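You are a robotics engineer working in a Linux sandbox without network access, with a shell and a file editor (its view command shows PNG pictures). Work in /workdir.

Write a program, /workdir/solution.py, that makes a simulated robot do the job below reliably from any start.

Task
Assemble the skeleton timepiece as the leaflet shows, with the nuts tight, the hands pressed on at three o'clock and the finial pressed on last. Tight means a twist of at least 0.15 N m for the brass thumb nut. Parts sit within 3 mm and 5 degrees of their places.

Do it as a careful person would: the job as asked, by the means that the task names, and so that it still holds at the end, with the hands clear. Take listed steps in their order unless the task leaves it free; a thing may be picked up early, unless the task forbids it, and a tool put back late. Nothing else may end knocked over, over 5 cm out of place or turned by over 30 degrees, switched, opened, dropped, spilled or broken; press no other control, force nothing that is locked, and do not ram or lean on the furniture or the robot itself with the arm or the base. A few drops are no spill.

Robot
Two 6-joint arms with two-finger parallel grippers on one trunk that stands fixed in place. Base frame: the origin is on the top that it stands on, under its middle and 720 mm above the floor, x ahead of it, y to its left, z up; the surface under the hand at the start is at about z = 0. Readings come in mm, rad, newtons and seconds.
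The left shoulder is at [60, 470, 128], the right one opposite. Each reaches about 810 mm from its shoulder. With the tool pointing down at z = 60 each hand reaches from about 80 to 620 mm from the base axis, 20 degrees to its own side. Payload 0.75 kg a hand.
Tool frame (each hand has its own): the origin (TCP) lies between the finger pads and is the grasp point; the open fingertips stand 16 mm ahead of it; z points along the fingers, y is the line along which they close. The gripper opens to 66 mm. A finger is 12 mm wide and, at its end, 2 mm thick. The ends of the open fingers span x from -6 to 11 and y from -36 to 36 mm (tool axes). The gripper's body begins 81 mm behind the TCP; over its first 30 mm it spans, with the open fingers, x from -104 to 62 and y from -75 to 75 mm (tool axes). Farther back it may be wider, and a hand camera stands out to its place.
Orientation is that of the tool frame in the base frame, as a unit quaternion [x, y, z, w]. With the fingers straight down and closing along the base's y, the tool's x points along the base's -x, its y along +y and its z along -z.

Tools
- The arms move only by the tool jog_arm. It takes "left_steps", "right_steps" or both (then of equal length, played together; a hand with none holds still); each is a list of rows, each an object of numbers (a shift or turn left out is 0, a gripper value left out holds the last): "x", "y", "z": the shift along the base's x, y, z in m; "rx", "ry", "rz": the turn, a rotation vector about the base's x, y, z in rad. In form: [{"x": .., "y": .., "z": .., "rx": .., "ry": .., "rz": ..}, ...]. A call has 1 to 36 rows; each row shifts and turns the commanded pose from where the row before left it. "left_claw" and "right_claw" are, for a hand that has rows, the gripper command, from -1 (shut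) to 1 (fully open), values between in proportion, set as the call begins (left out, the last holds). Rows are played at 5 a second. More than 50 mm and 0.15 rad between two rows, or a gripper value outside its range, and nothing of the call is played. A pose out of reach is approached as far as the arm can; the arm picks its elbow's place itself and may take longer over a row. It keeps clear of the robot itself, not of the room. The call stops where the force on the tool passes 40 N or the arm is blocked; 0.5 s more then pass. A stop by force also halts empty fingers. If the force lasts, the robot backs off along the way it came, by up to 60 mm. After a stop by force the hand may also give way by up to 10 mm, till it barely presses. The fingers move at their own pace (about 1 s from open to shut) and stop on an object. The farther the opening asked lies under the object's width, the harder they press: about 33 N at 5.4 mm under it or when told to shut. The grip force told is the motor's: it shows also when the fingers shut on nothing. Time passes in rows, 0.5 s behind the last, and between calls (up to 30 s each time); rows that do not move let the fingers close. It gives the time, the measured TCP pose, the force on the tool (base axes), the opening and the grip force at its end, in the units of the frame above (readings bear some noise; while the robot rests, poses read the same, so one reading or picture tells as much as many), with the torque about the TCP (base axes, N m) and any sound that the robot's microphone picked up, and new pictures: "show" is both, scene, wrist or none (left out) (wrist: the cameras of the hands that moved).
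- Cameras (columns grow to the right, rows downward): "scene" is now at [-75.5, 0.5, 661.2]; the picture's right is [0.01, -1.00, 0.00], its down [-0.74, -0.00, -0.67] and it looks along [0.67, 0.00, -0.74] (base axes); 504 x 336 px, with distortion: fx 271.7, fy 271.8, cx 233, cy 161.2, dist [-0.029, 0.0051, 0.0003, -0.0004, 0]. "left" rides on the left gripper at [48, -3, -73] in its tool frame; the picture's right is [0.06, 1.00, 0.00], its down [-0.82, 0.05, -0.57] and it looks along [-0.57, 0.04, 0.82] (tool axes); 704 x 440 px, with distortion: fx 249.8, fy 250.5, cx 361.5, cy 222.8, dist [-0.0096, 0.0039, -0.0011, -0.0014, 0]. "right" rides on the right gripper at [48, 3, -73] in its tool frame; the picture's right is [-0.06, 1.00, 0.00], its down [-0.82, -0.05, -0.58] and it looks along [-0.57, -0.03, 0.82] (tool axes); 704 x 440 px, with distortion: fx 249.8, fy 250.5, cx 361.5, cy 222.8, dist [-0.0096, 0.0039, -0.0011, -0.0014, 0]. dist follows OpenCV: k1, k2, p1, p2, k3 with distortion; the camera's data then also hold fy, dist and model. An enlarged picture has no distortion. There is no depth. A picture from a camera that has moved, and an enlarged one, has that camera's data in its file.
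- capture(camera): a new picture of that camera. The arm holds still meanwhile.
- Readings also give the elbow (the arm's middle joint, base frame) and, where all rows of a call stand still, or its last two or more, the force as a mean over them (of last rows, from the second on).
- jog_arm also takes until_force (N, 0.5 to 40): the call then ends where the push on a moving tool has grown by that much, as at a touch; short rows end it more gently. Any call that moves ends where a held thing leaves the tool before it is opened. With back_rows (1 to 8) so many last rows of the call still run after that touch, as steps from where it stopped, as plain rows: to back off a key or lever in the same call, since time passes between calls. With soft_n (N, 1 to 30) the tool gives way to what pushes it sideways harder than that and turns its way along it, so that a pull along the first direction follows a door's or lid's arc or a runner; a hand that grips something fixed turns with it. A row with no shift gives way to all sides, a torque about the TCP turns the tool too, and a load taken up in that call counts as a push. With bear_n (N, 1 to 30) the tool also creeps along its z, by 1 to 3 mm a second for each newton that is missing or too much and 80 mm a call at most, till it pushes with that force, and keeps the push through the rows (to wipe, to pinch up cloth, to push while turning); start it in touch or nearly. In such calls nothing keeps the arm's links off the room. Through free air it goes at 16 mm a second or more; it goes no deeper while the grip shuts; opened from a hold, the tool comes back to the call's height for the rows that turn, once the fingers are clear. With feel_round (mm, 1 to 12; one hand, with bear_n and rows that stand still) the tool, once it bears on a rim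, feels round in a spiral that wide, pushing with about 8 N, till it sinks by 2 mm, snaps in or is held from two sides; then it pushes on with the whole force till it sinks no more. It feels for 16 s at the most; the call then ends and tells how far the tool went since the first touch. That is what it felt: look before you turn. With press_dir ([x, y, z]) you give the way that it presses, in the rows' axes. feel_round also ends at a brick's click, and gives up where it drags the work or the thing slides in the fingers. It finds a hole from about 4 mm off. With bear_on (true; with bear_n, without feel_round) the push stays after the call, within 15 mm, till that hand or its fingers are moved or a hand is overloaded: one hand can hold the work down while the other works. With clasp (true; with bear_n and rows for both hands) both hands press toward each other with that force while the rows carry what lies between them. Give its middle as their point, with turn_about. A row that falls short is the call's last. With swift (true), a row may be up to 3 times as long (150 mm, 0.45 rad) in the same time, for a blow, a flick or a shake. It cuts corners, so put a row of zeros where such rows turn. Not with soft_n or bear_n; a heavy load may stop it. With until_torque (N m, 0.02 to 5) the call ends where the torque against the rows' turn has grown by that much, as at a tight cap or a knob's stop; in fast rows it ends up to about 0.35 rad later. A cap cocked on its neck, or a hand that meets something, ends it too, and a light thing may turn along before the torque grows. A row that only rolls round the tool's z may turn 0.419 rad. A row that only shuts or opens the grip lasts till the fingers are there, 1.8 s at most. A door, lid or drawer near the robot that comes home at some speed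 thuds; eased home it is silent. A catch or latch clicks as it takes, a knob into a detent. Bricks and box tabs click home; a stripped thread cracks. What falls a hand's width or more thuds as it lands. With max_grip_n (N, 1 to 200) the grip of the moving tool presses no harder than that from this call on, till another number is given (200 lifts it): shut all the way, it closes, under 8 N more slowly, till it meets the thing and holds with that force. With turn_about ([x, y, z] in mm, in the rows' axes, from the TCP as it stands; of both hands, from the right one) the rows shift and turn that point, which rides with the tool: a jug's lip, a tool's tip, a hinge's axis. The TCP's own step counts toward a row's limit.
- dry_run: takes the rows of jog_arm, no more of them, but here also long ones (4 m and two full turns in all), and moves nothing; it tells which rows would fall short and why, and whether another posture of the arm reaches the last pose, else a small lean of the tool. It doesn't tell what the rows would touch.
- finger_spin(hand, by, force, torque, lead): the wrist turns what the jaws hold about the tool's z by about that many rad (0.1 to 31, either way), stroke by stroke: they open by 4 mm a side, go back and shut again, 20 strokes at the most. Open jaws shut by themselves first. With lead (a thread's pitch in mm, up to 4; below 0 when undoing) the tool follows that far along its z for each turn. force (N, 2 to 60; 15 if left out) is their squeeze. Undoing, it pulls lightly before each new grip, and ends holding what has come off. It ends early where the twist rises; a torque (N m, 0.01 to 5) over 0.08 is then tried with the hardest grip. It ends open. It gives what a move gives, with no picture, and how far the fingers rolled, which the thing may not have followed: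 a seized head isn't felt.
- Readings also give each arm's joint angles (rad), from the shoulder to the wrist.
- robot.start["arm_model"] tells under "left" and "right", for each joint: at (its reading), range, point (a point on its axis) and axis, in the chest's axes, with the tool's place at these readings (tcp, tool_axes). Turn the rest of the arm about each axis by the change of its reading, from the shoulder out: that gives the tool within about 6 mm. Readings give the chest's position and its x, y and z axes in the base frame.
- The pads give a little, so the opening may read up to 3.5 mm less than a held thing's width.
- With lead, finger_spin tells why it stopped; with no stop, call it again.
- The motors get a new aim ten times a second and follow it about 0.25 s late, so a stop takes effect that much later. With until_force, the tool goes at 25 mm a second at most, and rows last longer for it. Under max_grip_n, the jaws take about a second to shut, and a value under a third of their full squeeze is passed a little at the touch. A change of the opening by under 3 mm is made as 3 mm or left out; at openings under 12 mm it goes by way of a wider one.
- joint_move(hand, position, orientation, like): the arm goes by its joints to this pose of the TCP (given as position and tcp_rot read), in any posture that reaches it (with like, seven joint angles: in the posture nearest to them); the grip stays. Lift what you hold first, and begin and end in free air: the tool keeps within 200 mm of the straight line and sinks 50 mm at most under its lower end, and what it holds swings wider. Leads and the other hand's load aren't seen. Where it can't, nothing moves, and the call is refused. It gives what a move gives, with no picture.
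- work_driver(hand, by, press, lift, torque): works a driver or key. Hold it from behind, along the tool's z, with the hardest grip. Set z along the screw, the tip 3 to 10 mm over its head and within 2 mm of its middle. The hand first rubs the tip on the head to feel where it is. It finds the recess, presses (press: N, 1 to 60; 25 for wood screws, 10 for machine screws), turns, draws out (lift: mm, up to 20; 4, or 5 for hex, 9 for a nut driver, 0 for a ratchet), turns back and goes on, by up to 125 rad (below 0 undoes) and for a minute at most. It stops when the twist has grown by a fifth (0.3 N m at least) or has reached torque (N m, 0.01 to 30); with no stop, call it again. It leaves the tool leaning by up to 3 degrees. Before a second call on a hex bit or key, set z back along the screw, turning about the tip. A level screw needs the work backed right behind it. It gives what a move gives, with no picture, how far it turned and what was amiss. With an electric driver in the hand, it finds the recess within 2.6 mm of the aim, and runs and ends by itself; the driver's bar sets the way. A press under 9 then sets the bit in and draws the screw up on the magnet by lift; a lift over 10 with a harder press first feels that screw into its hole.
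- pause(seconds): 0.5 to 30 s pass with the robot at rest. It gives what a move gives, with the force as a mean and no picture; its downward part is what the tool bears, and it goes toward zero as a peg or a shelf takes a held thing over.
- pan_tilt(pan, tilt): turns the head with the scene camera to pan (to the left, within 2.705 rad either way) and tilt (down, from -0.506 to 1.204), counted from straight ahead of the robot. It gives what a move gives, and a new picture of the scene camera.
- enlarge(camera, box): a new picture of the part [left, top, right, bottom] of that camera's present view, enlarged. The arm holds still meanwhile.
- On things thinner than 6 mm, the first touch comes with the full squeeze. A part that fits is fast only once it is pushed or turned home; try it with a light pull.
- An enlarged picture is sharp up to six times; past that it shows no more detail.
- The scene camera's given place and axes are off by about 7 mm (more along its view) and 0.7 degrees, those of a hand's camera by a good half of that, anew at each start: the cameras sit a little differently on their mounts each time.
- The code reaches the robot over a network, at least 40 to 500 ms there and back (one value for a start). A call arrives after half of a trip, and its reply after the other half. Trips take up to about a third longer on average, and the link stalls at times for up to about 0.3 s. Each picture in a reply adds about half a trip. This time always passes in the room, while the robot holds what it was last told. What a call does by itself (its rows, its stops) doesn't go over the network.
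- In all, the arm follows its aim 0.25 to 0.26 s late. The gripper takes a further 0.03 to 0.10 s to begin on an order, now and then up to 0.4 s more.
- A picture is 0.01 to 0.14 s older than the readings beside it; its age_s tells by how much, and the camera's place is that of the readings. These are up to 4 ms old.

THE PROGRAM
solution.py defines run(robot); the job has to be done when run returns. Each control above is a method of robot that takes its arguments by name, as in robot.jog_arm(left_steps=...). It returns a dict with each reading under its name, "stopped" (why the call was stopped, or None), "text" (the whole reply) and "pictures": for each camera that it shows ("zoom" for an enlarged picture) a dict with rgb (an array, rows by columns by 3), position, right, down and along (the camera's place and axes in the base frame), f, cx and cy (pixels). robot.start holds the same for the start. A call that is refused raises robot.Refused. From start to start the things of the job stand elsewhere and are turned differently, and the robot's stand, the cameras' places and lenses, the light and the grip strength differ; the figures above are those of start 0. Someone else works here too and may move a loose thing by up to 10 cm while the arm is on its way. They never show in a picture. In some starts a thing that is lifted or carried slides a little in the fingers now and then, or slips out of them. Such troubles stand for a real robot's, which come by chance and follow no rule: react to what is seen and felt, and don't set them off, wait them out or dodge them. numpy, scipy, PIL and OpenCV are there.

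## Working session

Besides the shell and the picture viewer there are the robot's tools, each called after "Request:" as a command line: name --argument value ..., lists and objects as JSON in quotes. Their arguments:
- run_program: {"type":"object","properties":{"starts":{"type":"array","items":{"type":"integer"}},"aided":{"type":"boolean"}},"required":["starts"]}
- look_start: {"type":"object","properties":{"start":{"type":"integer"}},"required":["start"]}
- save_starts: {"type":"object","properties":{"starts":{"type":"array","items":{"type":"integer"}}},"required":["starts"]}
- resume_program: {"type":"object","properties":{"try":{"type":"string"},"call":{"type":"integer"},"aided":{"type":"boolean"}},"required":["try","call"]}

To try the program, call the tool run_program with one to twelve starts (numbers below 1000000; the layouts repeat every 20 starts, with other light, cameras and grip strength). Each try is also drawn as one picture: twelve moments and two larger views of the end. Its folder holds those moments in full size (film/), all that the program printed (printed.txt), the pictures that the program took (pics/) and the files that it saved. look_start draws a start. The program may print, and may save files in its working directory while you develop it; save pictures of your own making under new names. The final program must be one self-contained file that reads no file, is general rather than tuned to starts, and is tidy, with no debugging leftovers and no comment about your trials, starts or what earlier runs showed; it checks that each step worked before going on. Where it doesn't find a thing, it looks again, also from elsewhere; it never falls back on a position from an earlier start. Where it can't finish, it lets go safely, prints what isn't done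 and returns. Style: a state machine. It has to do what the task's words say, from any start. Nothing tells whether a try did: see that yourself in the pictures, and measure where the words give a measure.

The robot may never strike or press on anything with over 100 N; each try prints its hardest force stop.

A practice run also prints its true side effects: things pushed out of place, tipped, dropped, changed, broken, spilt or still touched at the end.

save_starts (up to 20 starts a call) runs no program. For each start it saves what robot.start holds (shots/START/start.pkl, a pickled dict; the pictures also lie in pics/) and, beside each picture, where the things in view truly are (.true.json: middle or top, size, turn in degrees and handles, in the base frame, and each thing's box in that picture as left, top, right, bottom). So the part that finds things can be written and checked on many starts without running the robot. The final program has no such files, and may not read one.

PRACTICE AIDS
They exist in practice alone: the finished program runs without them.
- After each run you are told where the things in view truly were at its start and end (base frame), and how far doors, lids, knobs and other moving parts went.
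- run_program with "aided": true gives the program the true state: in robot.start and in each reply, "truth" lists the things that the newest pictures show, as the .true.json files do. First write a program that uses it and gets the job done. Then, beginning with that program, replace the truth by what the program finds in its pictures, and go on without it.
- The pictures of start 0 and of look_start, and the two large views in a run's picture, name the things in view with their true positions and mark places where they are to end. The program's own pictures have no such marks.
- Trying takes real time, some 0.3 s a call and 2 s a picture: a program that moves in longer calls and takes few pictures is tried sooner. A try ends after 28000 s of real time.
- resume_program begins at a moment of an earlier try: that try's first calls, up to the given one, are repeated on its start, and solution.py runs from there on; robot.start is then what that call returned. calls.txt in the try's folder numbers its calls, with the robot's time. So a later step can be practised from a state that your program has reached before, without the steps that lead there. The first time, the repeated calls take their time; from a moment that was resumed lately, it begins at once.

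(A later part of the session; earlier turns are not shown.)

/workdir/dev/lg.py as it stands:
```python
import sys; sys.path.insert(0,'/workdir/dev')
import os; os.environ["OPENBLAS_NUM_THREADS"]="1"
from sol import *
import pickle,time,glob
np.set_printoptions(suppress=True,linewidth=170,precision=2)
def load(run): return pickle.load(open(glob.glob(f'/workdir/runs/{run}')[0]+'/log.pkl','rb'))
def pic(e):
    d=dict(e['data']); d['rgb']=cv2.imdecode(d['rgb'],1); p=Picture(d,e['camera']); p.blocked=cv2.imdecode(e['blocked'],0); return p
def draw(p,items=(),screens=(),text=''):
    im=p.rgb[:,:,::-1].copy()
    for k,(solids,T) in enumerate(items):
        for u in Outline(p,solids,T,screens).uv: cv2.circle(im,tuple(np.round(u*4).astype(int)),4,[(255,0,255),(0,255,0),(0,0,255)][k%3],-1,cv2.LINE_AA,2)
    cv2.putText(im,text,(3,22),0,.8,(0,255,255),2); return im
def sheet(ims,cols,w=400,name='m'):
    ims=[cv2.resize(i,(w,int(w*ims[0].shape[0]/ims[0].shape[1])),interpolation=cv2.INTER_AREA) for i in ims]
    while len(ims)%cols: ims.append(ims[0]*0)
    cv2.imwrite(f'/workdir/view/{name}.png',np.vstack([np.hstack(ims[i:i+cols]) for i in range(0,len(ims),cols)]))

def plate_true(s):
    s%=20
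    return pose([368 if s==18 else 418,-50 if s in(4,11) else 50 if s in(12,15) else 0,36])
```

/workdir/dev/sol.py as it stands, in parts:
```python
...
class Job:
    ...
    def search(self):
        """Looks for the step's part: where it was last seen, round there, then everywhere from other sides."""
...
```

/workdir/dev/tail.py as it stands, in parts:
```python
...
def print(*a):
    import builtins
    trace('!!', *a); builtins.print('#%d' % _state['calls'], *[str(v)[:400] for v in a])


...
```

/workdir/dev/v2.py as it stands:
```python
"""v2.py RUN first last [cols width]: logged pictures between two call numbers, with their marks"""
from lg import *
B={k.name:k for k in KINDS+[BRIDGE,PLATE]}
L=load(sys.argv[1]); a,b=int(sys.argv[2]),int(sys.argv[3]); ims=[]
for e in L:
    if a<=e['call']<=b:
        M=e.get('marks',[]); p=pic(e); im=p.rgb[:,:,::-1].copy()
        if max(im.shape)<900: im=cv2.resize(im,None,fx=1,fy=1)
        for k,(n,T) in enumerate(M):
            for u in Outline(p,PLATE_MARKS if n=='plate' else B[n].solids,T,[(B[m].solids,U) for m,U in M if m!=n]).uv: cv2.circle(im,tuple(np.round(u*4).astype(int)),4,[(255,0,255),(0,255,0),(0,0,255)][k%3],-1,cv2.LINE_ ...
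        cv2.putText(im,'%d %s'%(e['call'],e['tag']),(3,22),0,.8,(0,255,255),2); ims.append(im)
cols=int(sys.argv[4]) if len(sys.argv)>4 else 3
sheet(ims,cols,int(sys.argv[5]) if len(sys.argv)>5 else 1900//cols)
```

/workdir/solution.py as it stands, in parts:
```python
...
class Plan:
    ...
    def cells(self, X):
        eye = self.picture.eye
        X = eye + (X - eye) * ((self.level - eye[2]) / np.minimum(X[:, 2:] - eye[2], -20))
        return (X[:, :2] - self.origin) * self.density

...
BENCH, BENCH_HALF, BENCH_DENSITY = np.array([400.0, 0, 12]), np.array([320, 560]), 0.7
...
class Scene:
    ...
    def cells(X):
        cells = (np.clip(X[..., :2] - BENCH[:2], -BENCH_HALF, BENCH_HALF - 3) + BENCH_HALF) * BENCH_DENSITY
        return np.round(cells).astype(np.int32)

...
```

Request:
resume_program --try "024_start3" --call 489 --aided true

```text
start 3: the program ran to its end; ended at 823 s after 149 calls; force stops 0; side effects: none; picture: runs/034_start3/film.png
truly, at the start (base frame, mm): mainspring barrel middle [521.0, 343.0, 32.0], turned 81.0 degrees; center wheel middle [361.0, 331.0, 32.0], turned -102.0 degrees; third wheel middle [440.0, 265.0, 32.0], turned -180.0 degrees; fourth wheel middle [468.0, 183.0, 32.0], turned 139.0 degrees; escape wheel middle [234.0, 163.0, 32.0], turned -163.0 degrees; pallet anchor middle [346.0, 191.0, 32.0], turned 37.0 degrees; brass pillar middle [306.0, 335.0, 33.0], turned -90.0 degrees; brass pillar middle [211.0, 112.0, 33.0], turned 12.0 degrees; bridge bar middle [281.0, 0.0, 24.0], turned -90.0 degrees; clock face middle [412.0, -378.0, 18.0], turned 155.0 degrees; bell stem middle [448.0, -209.0, 35.0], turned 77.0 degrees; steel bell middle [481.0, -270.0, 20.0], turned -90.0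 degrees; brass thumb nut middle [326.0, -190.0, 17.0], turned -90.0 degrees; brass thumb nut middle [326.0, -260.0, 17.0], turned -90.0 degrees; brass thumb nut middle [316.0, -330.0, 17.0], turned -90.0 degrees; short hour pointer middle [366.0, -209.0, 15.0], turned 63.0 degrees
truly, at the end (base frame, mm): mainspring barrel middle [396.0, 74.0, 58.0], turned 11.0 degrees; center wheel middle [396.0, 37.0, 58.0], turned -118.0 degrees; third wheel middle [396.0, 3.0, 58.0], turned -24.0 degrees; fourth wheel middle [396.0, -27.0, 58.0], turned 100.0 degrees; escape wheel middle [395.0, -53.0, 58.0], turned 0.0 degrees; pallet anchor middle [396.0, -73.0, 58.0], turned -90.0 degrees; brass pillar middle [396.0, -106.0, 59.0], turned -76.0 degrees; brass pillar middle [396.0, 118.0, 59.0], turned 148.0 degrees; bridge bar middle [396.0, 5.0, 85.0], turned -90.0 degrees; clock face middle [395.0, 37.0, 92.0], turned -90.0 degrees; bell stem middle [456.0, -50.0, 61.0], turned 71.0 degrees; steel bell middle [456.0, -51.0, 78.0], turned -52.0 degrees; brass thumb nut middle [326.0, -260.0, 17.0], turned -90.0 degrees; brass thumb nut middle [316.0, -330.0, 17.0], turned -90.0 degrees; long minute pointer middle [476.0, -420.0, 5.0], turned 154.0 degrees; brass finial middle [486.0, -321.0, 17.0], turned 110.0 degrees
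#638 step 14, pick: stopped in row 3 (right hand): the held thing left the tool; the commanded pose is now the measured one
#638 calls 638 pictures 46 robot time 822.9 wall 571 cpu 39
```

```bash
cd /workdir && sed -n '/== clock/,$p' runs/034_start3/trace.txt | cut -c1-200
```

```text
#515 == clock face right final cost 2.69 pitch 20 h 7.33
#519 find 0.91 [412.9 -378.1 12.3] [-0.2 -1.6 -0.3] 12.08
#521 find 0.90 [413.1 -378.3 12.5] [0.2 -0.1 0.1] 12.06
#527 shut 50.80 56 [-0.8 0.4 -1.4] [-1.2 -0.5 -0.4]
#532 plate 0.99 107 [-0.7 -2.3 2.3] [0.6 -1.1 -0.2]
#532 offset [5.3 2. 16.8] tilt [-0.5 1.2 -1.1] [13. 19.7 3.9]
#534 plate 1.00 94 [0. 0.2 -0.9] [0.2 -1. -0.2]
#534 offset [-1.2 0.6 8. ] tilt [0.3 -0.2 0.5] [12.1 17. 2.3]
#536 offset [-1.2 -0.2 3.9] tilt [0.3 -0.2 -0.1] [5.2 8.3 -0.4]
#538 offset [0.2 -0.2 2.8] tilt [0.5 -0.6 -0.8] [3.8 5.8 2.3]
#540 offset [-1.2 -1.1 -2. ] tilt [-0. -0.2 -0.8] [-4.6 -6.8 0.3]
#540 stir
#542 offset [0.8 0.7 -3.9] tilt [0. -0.6 -0.8] [-2.9 -4.8 -1.4]
#544 offset [0.2 1. -22.5] tilt [0.5 -0.3 0.2] [10.7 18.4 -0.9]
#546 offset [0.1 0.9 -27.6] tilt [0.6 -0.4 0.4] [1.9 4.4 3.6]
#548 offset [0.1 0.9 -29.4] tilt [0.4 -0.3 0.4] [-0.8 -0.3 0.8]
#551 offset [0.1 0.6 -35.4] tilt [-0.2 -0. 0. ] [3.2 2.8 -4.3]
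#555 plate 0.88 169 [-0.1 -0.4 1.3] [0.1 -0.7 -0.2]
#555 check 0.85 [0.1 1.1 -2. ] [-0.1 0.6 -0.5] [([396.0, 37.0, 92.0], -90.0, 0)]
#556 == hour hand right relay cost 4.90 pitch 0 h 9.00
#559 find 0.86 [367.8 -213. 9.9] [-0.8 0.2 1.1] 0.25
#561 find 0.84 [367.9 -213.3 10. ] [0.1 -0.3 0.1] 0.49
#568 shut 10.50 12.40 [-0.4 -0.6 -1.3] [1.8 1.8 -0.4]
#579 == hour hand right final cost 9.22 pitch 20 h 9.00
#582 find 0.89 [299.6 -12.5 9.2] [-0.4 -2.5 -0.8] 0.05
#584 find 0.85 [299.6 -12.4 9.1] [-0. 0. -0.1] 0.12
#591 shut 10.50 12.40 [0.5 -0.2 1.3] [0.2 -1.3 0. ]
#593 held 0.81 pad [-0.7 -0. -0.2] turn [-0.5 -0.1 -1.4] opening 10.50
#596 plate 0.89 203 [0.2 -2. 2.9] [0.5 -0.8 -0.1]
#596 offset [-0.4 3.9 19. ] tilt [-0.9 -1. -0.8] [-10.4 -16.7 -5.7]
#598 offset [2. 1.2 5.6] tilt [-0.3 0.2 0.3] [11.2 18.4 3.6]
#600 offset [0.8 -1.3 10.6] tilt [-0.2 0.1 0.6] [3.1 5. -2. ]
#602 offset [-0.1 0.4 8.3] tilt [-0.6 0.4 1.2] [-7.9 -10.5 -3.3]
#604 offset [1.1 1.1 -3.6] tilt [-0.7 -0.1 1. ] [0. 0.2 4.1]
#606 plate 0.85 151 [-0.1 0.1 -0.9] [0.4 -0.7 -0.2]
#606 offset [0.6 1.1 -15.7] tilt [0.7 0.3 -0.2] [11.2 18. 3. ]
#607 check 0.70 [-0.8 0.4 12.3] [0.5 0.2 -0.2] [([396.0, 32.0, 117.0], -90.0, 2)]
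#609 offset [0.3 1. -25.2] tilt [0.3 -0.1 0.3] [-2.1 -2.1 2. ]
#610 check 0.75 [-0.9 0.2 2.5] [0.2 -0. 0.3] [([396.0, 32.0, 107.0], -90.0, 1)]
#611 push 3 sunk 2.28 force [3.1 5.8 5.6] [([396.0, 32.0, 105.0], -90.0, 1)]
#612 check 0.85 [-1. 0.3 0.4] [0.2 0. 0.4] [([396.0, 32.0, 105.0], -90.0, 1)]
#613 push 6 sunk 2.48 force [2.3 5.7 8.8] [([396.0, 32.0, 105.0], -90.0, 1)]
#614 check 0.85 [-0.9 0.2 0.3] [0.2 -0.1 0.4] [([396.0, 32.0, 105.0], -90.0, 1)]
#615 push 9 sunk 2.48 force [0.3 2.5 9.3] [([396.0, 32.0, 105.0], -90.0, 1)]
#616 check 0.85 [-1. 0.2 0.2] [0.1 -0.1 0.6] [([396.0, 32.0, 105.0], -90.0, 1)]
#617 sound ['heard: snap'] {'heard': 'snap'}
#617 push 12 sunk 3.22 force [9.3 15.4 13.2] [([396.0, 32.0, 104.0], -90.0, 1)]
#621 check 0.81 [-1.8 0.7 -1.9] [-0.3 -0.4 -5.2] [([396.0, 32.0, 104.0], -90.0, 0)]
#622 == minute hand right relay cost 31.57 pitch 50 h 9.00
#625 find 0.87 [511. -397.4 1.5] [0.6 -1. 1.2] 0.35
#627 find 0.80 [511.1 -398. 1.8] [0.2 -0.6 0.3] 0.31
#637 shut 8.00 12.40 [-5.9 -1.6 -1.5] [-2.1 2.5 30. ]
#638 !! stopped jog_arm stopped in row 3 (right hand): the held thing left the tool; the commanded pose is now the measured one
#638 !! step 14, pick: stopped in row 3 (right hand): the held thing left the tool; the commanded pose is now the measured one
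#638 !! calls 638 pictures 46 robot time 822.90 wall 571 cpu 39
```

```bash
cd /workdir/dev && python v2.py 034_start3 600 690 4 470
```

```text
(no output)
```

View /workdir/view/m.png

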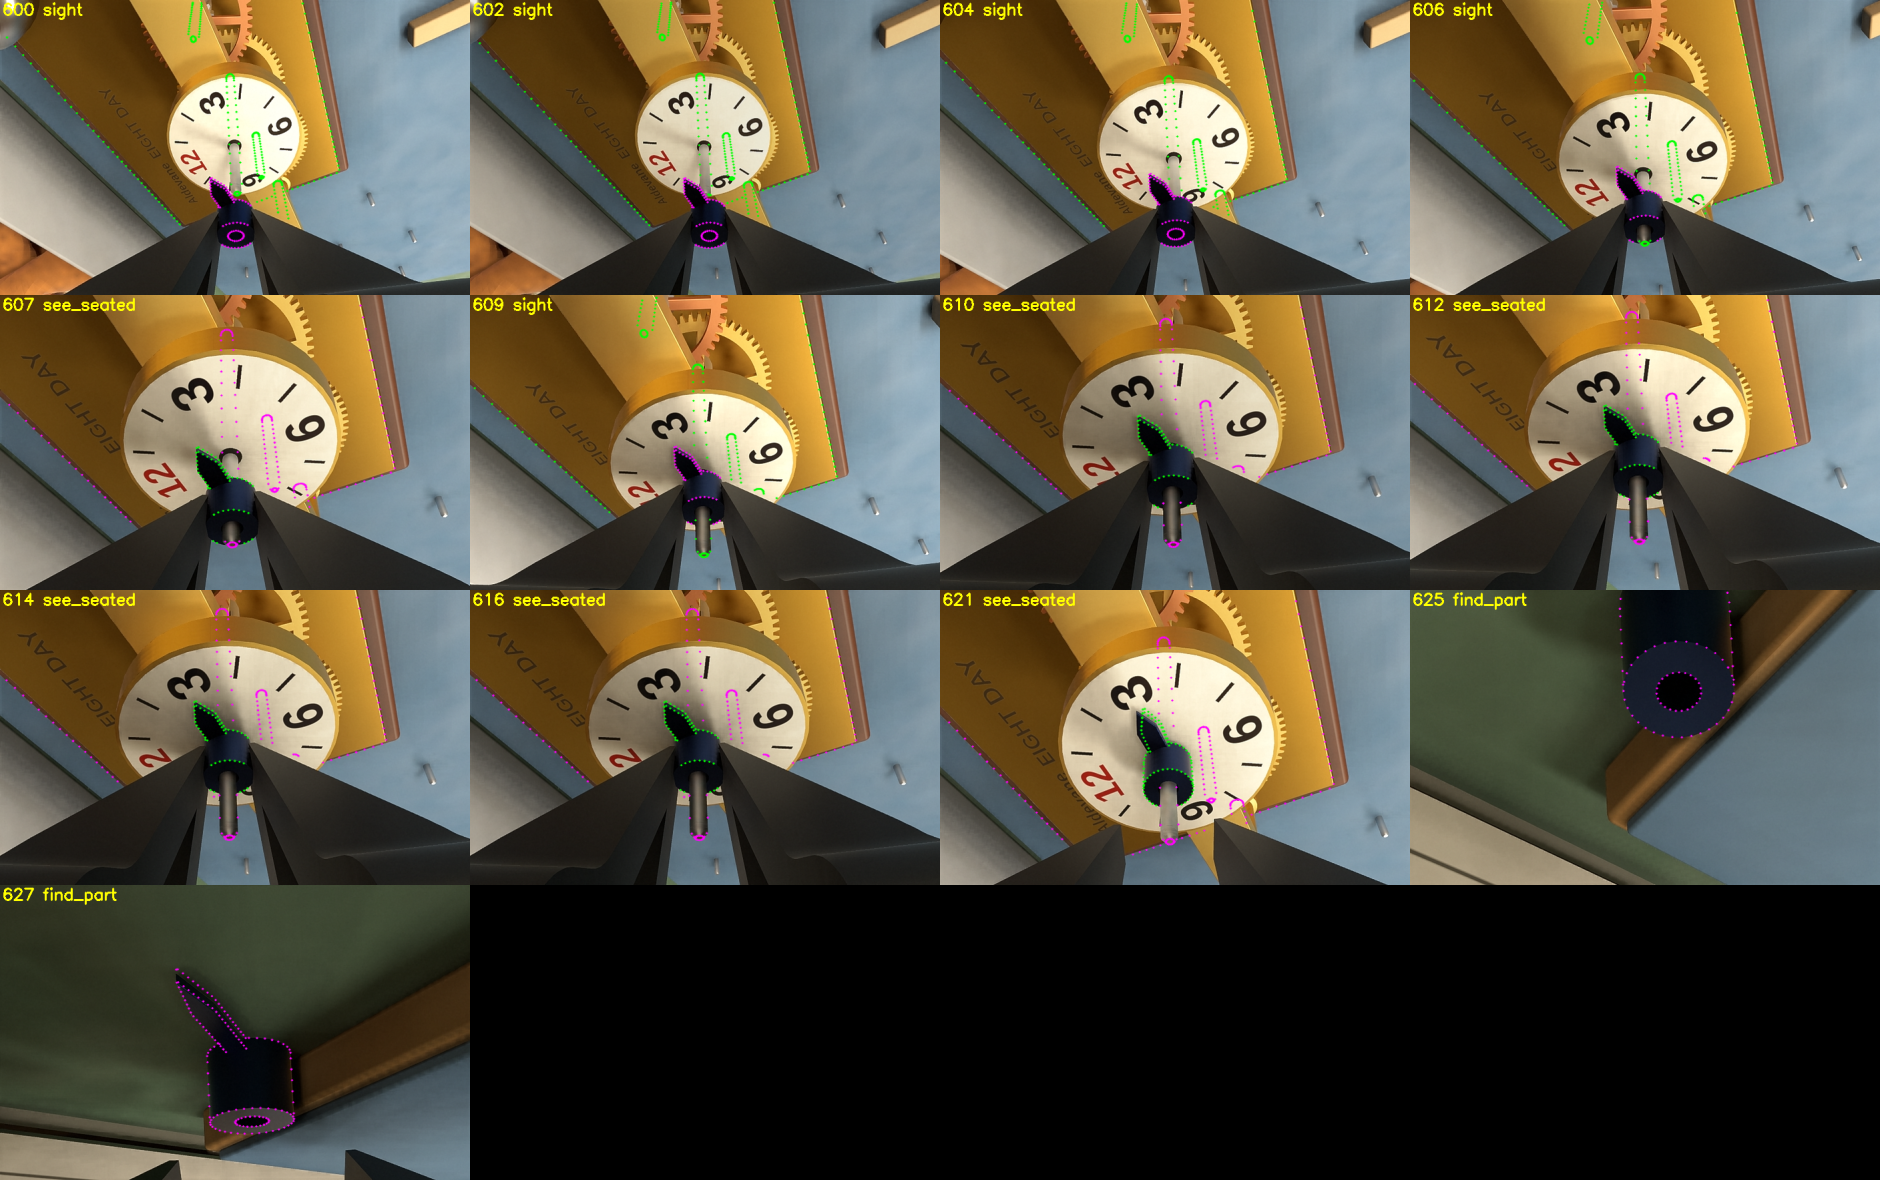

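```bash
cd /workdir/dev
python - <<'EOF'
import json,glob,pickle,numpy as np
def things(s):
    out={}
    for f in glob.glob(f'/workdir/shots/{s}/pics/*.true.json'):
        T=json.load(open(f)); T=T if isinstance(T,list) else T.get('things',T)
        for t in T: out[(t['name'],tuple(np.round(np.array(t.get('centre',t.get('top',[0,0,0])))/8)))]=t
    return list(out.values())
A={s:things(s) for s in range(20)}
pickle.dump(A,open('truth20.pkl','wb'))
for t in A[3]:
    if max(t['size'])>120: print({k:v for k,v in t.items() if k in('name','centre','top','size','yaw','tilt','foot_top_z')})
for s in range(20):
    B=[t for t in A[s] if t['name']=='clock job board'][0]; c=np.array(B.get('centre',B.get('top')))[:2]; h=np.array(B['size'][1::-1])/2
    Lf=[t for t in A[s] if 'leaflet' in t['name']]
    row=[]
    for t in A[s]:
        if max(t['size'])<70:
            p=np.array(t['centre']); d=np.abs(p[:2]-c)-h; d=np.hypot(*np.maximum(d,0))+min(d.max(),0)
            if t['foot_top_z'][0]<8 and 'face' not in t['name'] or p[0]>495+c[0]-366 and p[1]<-100: row.append('%s(%d,%d) z%d t%d e%.0f'%(t['name'].split()[-2 if 'pointer' in t['name'] or 'wheel' in t['name'] else -1],p[0],p[1],t['foot_top_z'][0],t['tilt'],d))
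    print(s,c,len([t for t in A[s] if max(t['size'])<70]),Lf and Lf[0]['centre'][:2],'; '.join(row))
EOF
```

```text
{'name': 'bridge bar', 'centre': [281.0, 0.0, 24.0], 'size': [248.0, 20.0, 8.0], 'yaw': -90.0, 'tilt': 0, 'foot_top_z': [20.0, 28.0]}Traceback (most recent call last):
  File "<stdin>", line 13, in <module>
IndexError: list index out of range
```

```bash
cd /workdir/dev && cat > t22.py <<'EOF'
from lg import *
G={}; exec(open('/workdir/solution.py').read(),G)
class R: start={}; Refused=Exception
ims=[]
for run,c in (('034_start3',622),('024_start6',511),('024_start7',548),('024_start13',558)):
    job=G['_resume'](R,run,c); S=job.scene
    m=S.maps[...,0]<0; (cx,cy),(w,h),a=cv2.minAreaRect(cv2.findNonZero(m.astype(np.uint8)))
    print(run,np.array([cx,cy])/BENCH_DENSITY-BENCH_HALF+BENCH[:2],w/BENCH_DENSITY,h/BENCH_DENSITY,a,S.plate.T[:2,3])
    im=np.dstack([(S.maps[...,k]<0)*200 for k in range(3)]).astype(np.uint8)
    for p in S.parts: cv2.circle(im,tuple(int(v) for v in S.cells(p.middle)),3,(255,255,255),-1)
    ims.append(im)
cv2.imwrite('/workdir/view/m.png',np.hstack(ims))
EOF
python t22.py
```

```text
034_start3 [368.57   0.  ] 774.2857142857143 325.7142857142857 90.0 [424.29   0.59]
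024_start6 [361.43   0.71] 775.7142857142858 325.7142857142857 90.0 [412.97  -0.66]
024_start7 [367.14  -0.  ] 327.151118687221 774.2857142857143 0.21064531803131104 [420.45   0.88]
024_start13 [364.43   2.14] 328.5054016113281 775.7787214006697 0.7538482546806335 [417.49   3.62]
```

View /workdir/view/m.png

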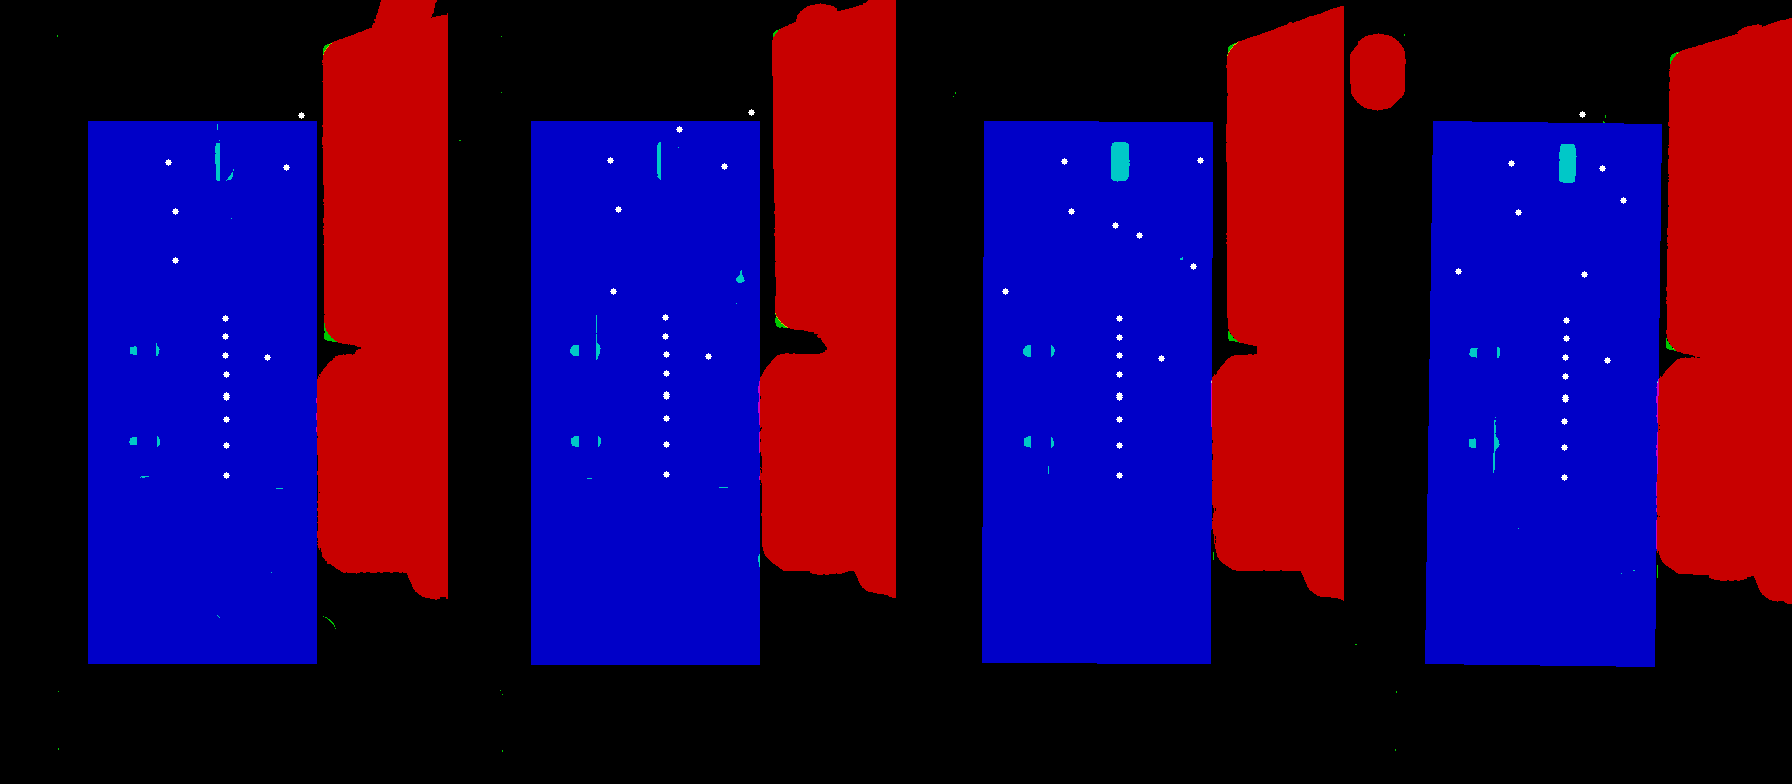

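```bash
cd /workdir/dev && python - <<'EOF'
import json,glob,pickle,numpy as np,re
A=pickle.load(open('truth20.pkl','rb'))
big={}
for f in sorted(glob.glob('/workdir/runs/0[12][0-9]_start*/log.pkl')):
    s=int(re.search(r'start(\d+)',f)[1]); r=int(re.search(r'runs/(\d+)',f)[1])
    if r not in (11,12,13,24): continue
    L=pickle.load(open(f,'rb'))
    for e in L:
        if e['tag'] in('reach_for','find_part'): break
        for t in e.get('truth') or []:
            p=np.array(t.get('centre',t.get('top')))
            if not any(u['name']==t['name'] and np.linalg.norm(np.array(u.get('centre',u.get('top')))-p)<12 for u in A[s]): A[s].append(t)
pickle.dump(A,open('truth20.pkl','wb'))
for t in A[3]:
    if max(t['size'])>120: print({k:v for k,v in t.items() if k in('name','centre','top','size','yaw','tilt','foot_top_z')})
B=[t for t in A[3] if t['name']=='clock job board'][0]; h=np.array(B['size'][1::-1])/2
for s in range(20):
    c=np.array([316 if s==18 else 366,-50 if s in(4,11) else 50 if s in(12,15) else 0])
    Lf=[t for t in A[s] if 'leaflet' in t['name']]
    row=[]
    for t in A[s]:
        if max(t['size'])<70:
            p=np.array(t['centre']); d=np.abs(p[:2]-c)-h; d=np.hypot(*np.maximum(d,0))+min(d.max(),0)
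            if t['foot_top_z'][0]<8 and 'face' not in t['name'] or p[0]>495+c[0]-366 and p[1]<-100: row.append('%s(%d,%d) z%d t%d e%.0f'%(t['name'].split()[-2 if 'pointer' in t['name'] or 'wheel' in t['name'] else -1],p[0],p[1],t['foot_top_z'][0],t['tilt'],d))
    print(s,len([t for t in A[s] if max(t['size'])<70]),Lf and Lf[0]['centre'][:2],'; '.join(row))
EOF
```

```text
{'name': 'bridge bar', 'centre': [281.0, 0.0, 24.0], 'size': [248.0, 20.0, 8.0], 'yaw': -90.0, 'tilt': 0, 'foot_top_z': [20.0, 28.0]}
{'name': 'timepiece back plate', 'centre': [418.0, 0.0, 68.0], 'size': [270.0, 145.0, 116.0], 'yaw': -90.0, 'tilt': 0, 'foot_top_z': [10.0, 126.0]}
{'name': 'clock job board', 'centre': [366.0, 0.0, 12.0], 'size': [780.0, 330.0, 24.0], 'yaw': -90.0, 'tilt': 0, 'foot_top_z': [0.0, 24.0]}Traceback (most recent call last):
  File "<stdin>", line 15, in <module>
KeyError: 'size'
```

```bash
cd /workdir && ls && wc -l src/*
```

```text
dev
pics
runs
shots
solution.py
src
start0
view
    99 src/a_geometry.py
   165 src/b_shapes.py
   197 src/c_picture.py
   154 src/d_parts.py
   247 src/e_search.py
   333 src/f_arm.py
    84 src/g_plate.py
   111 src/h_scene.py
   139 src/i_grasp.py
   161 src/j_scout.py
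   316 src/k_handle.py
    88 src/l_fasten.py
   217 src/z_job.py
  2311 total
```

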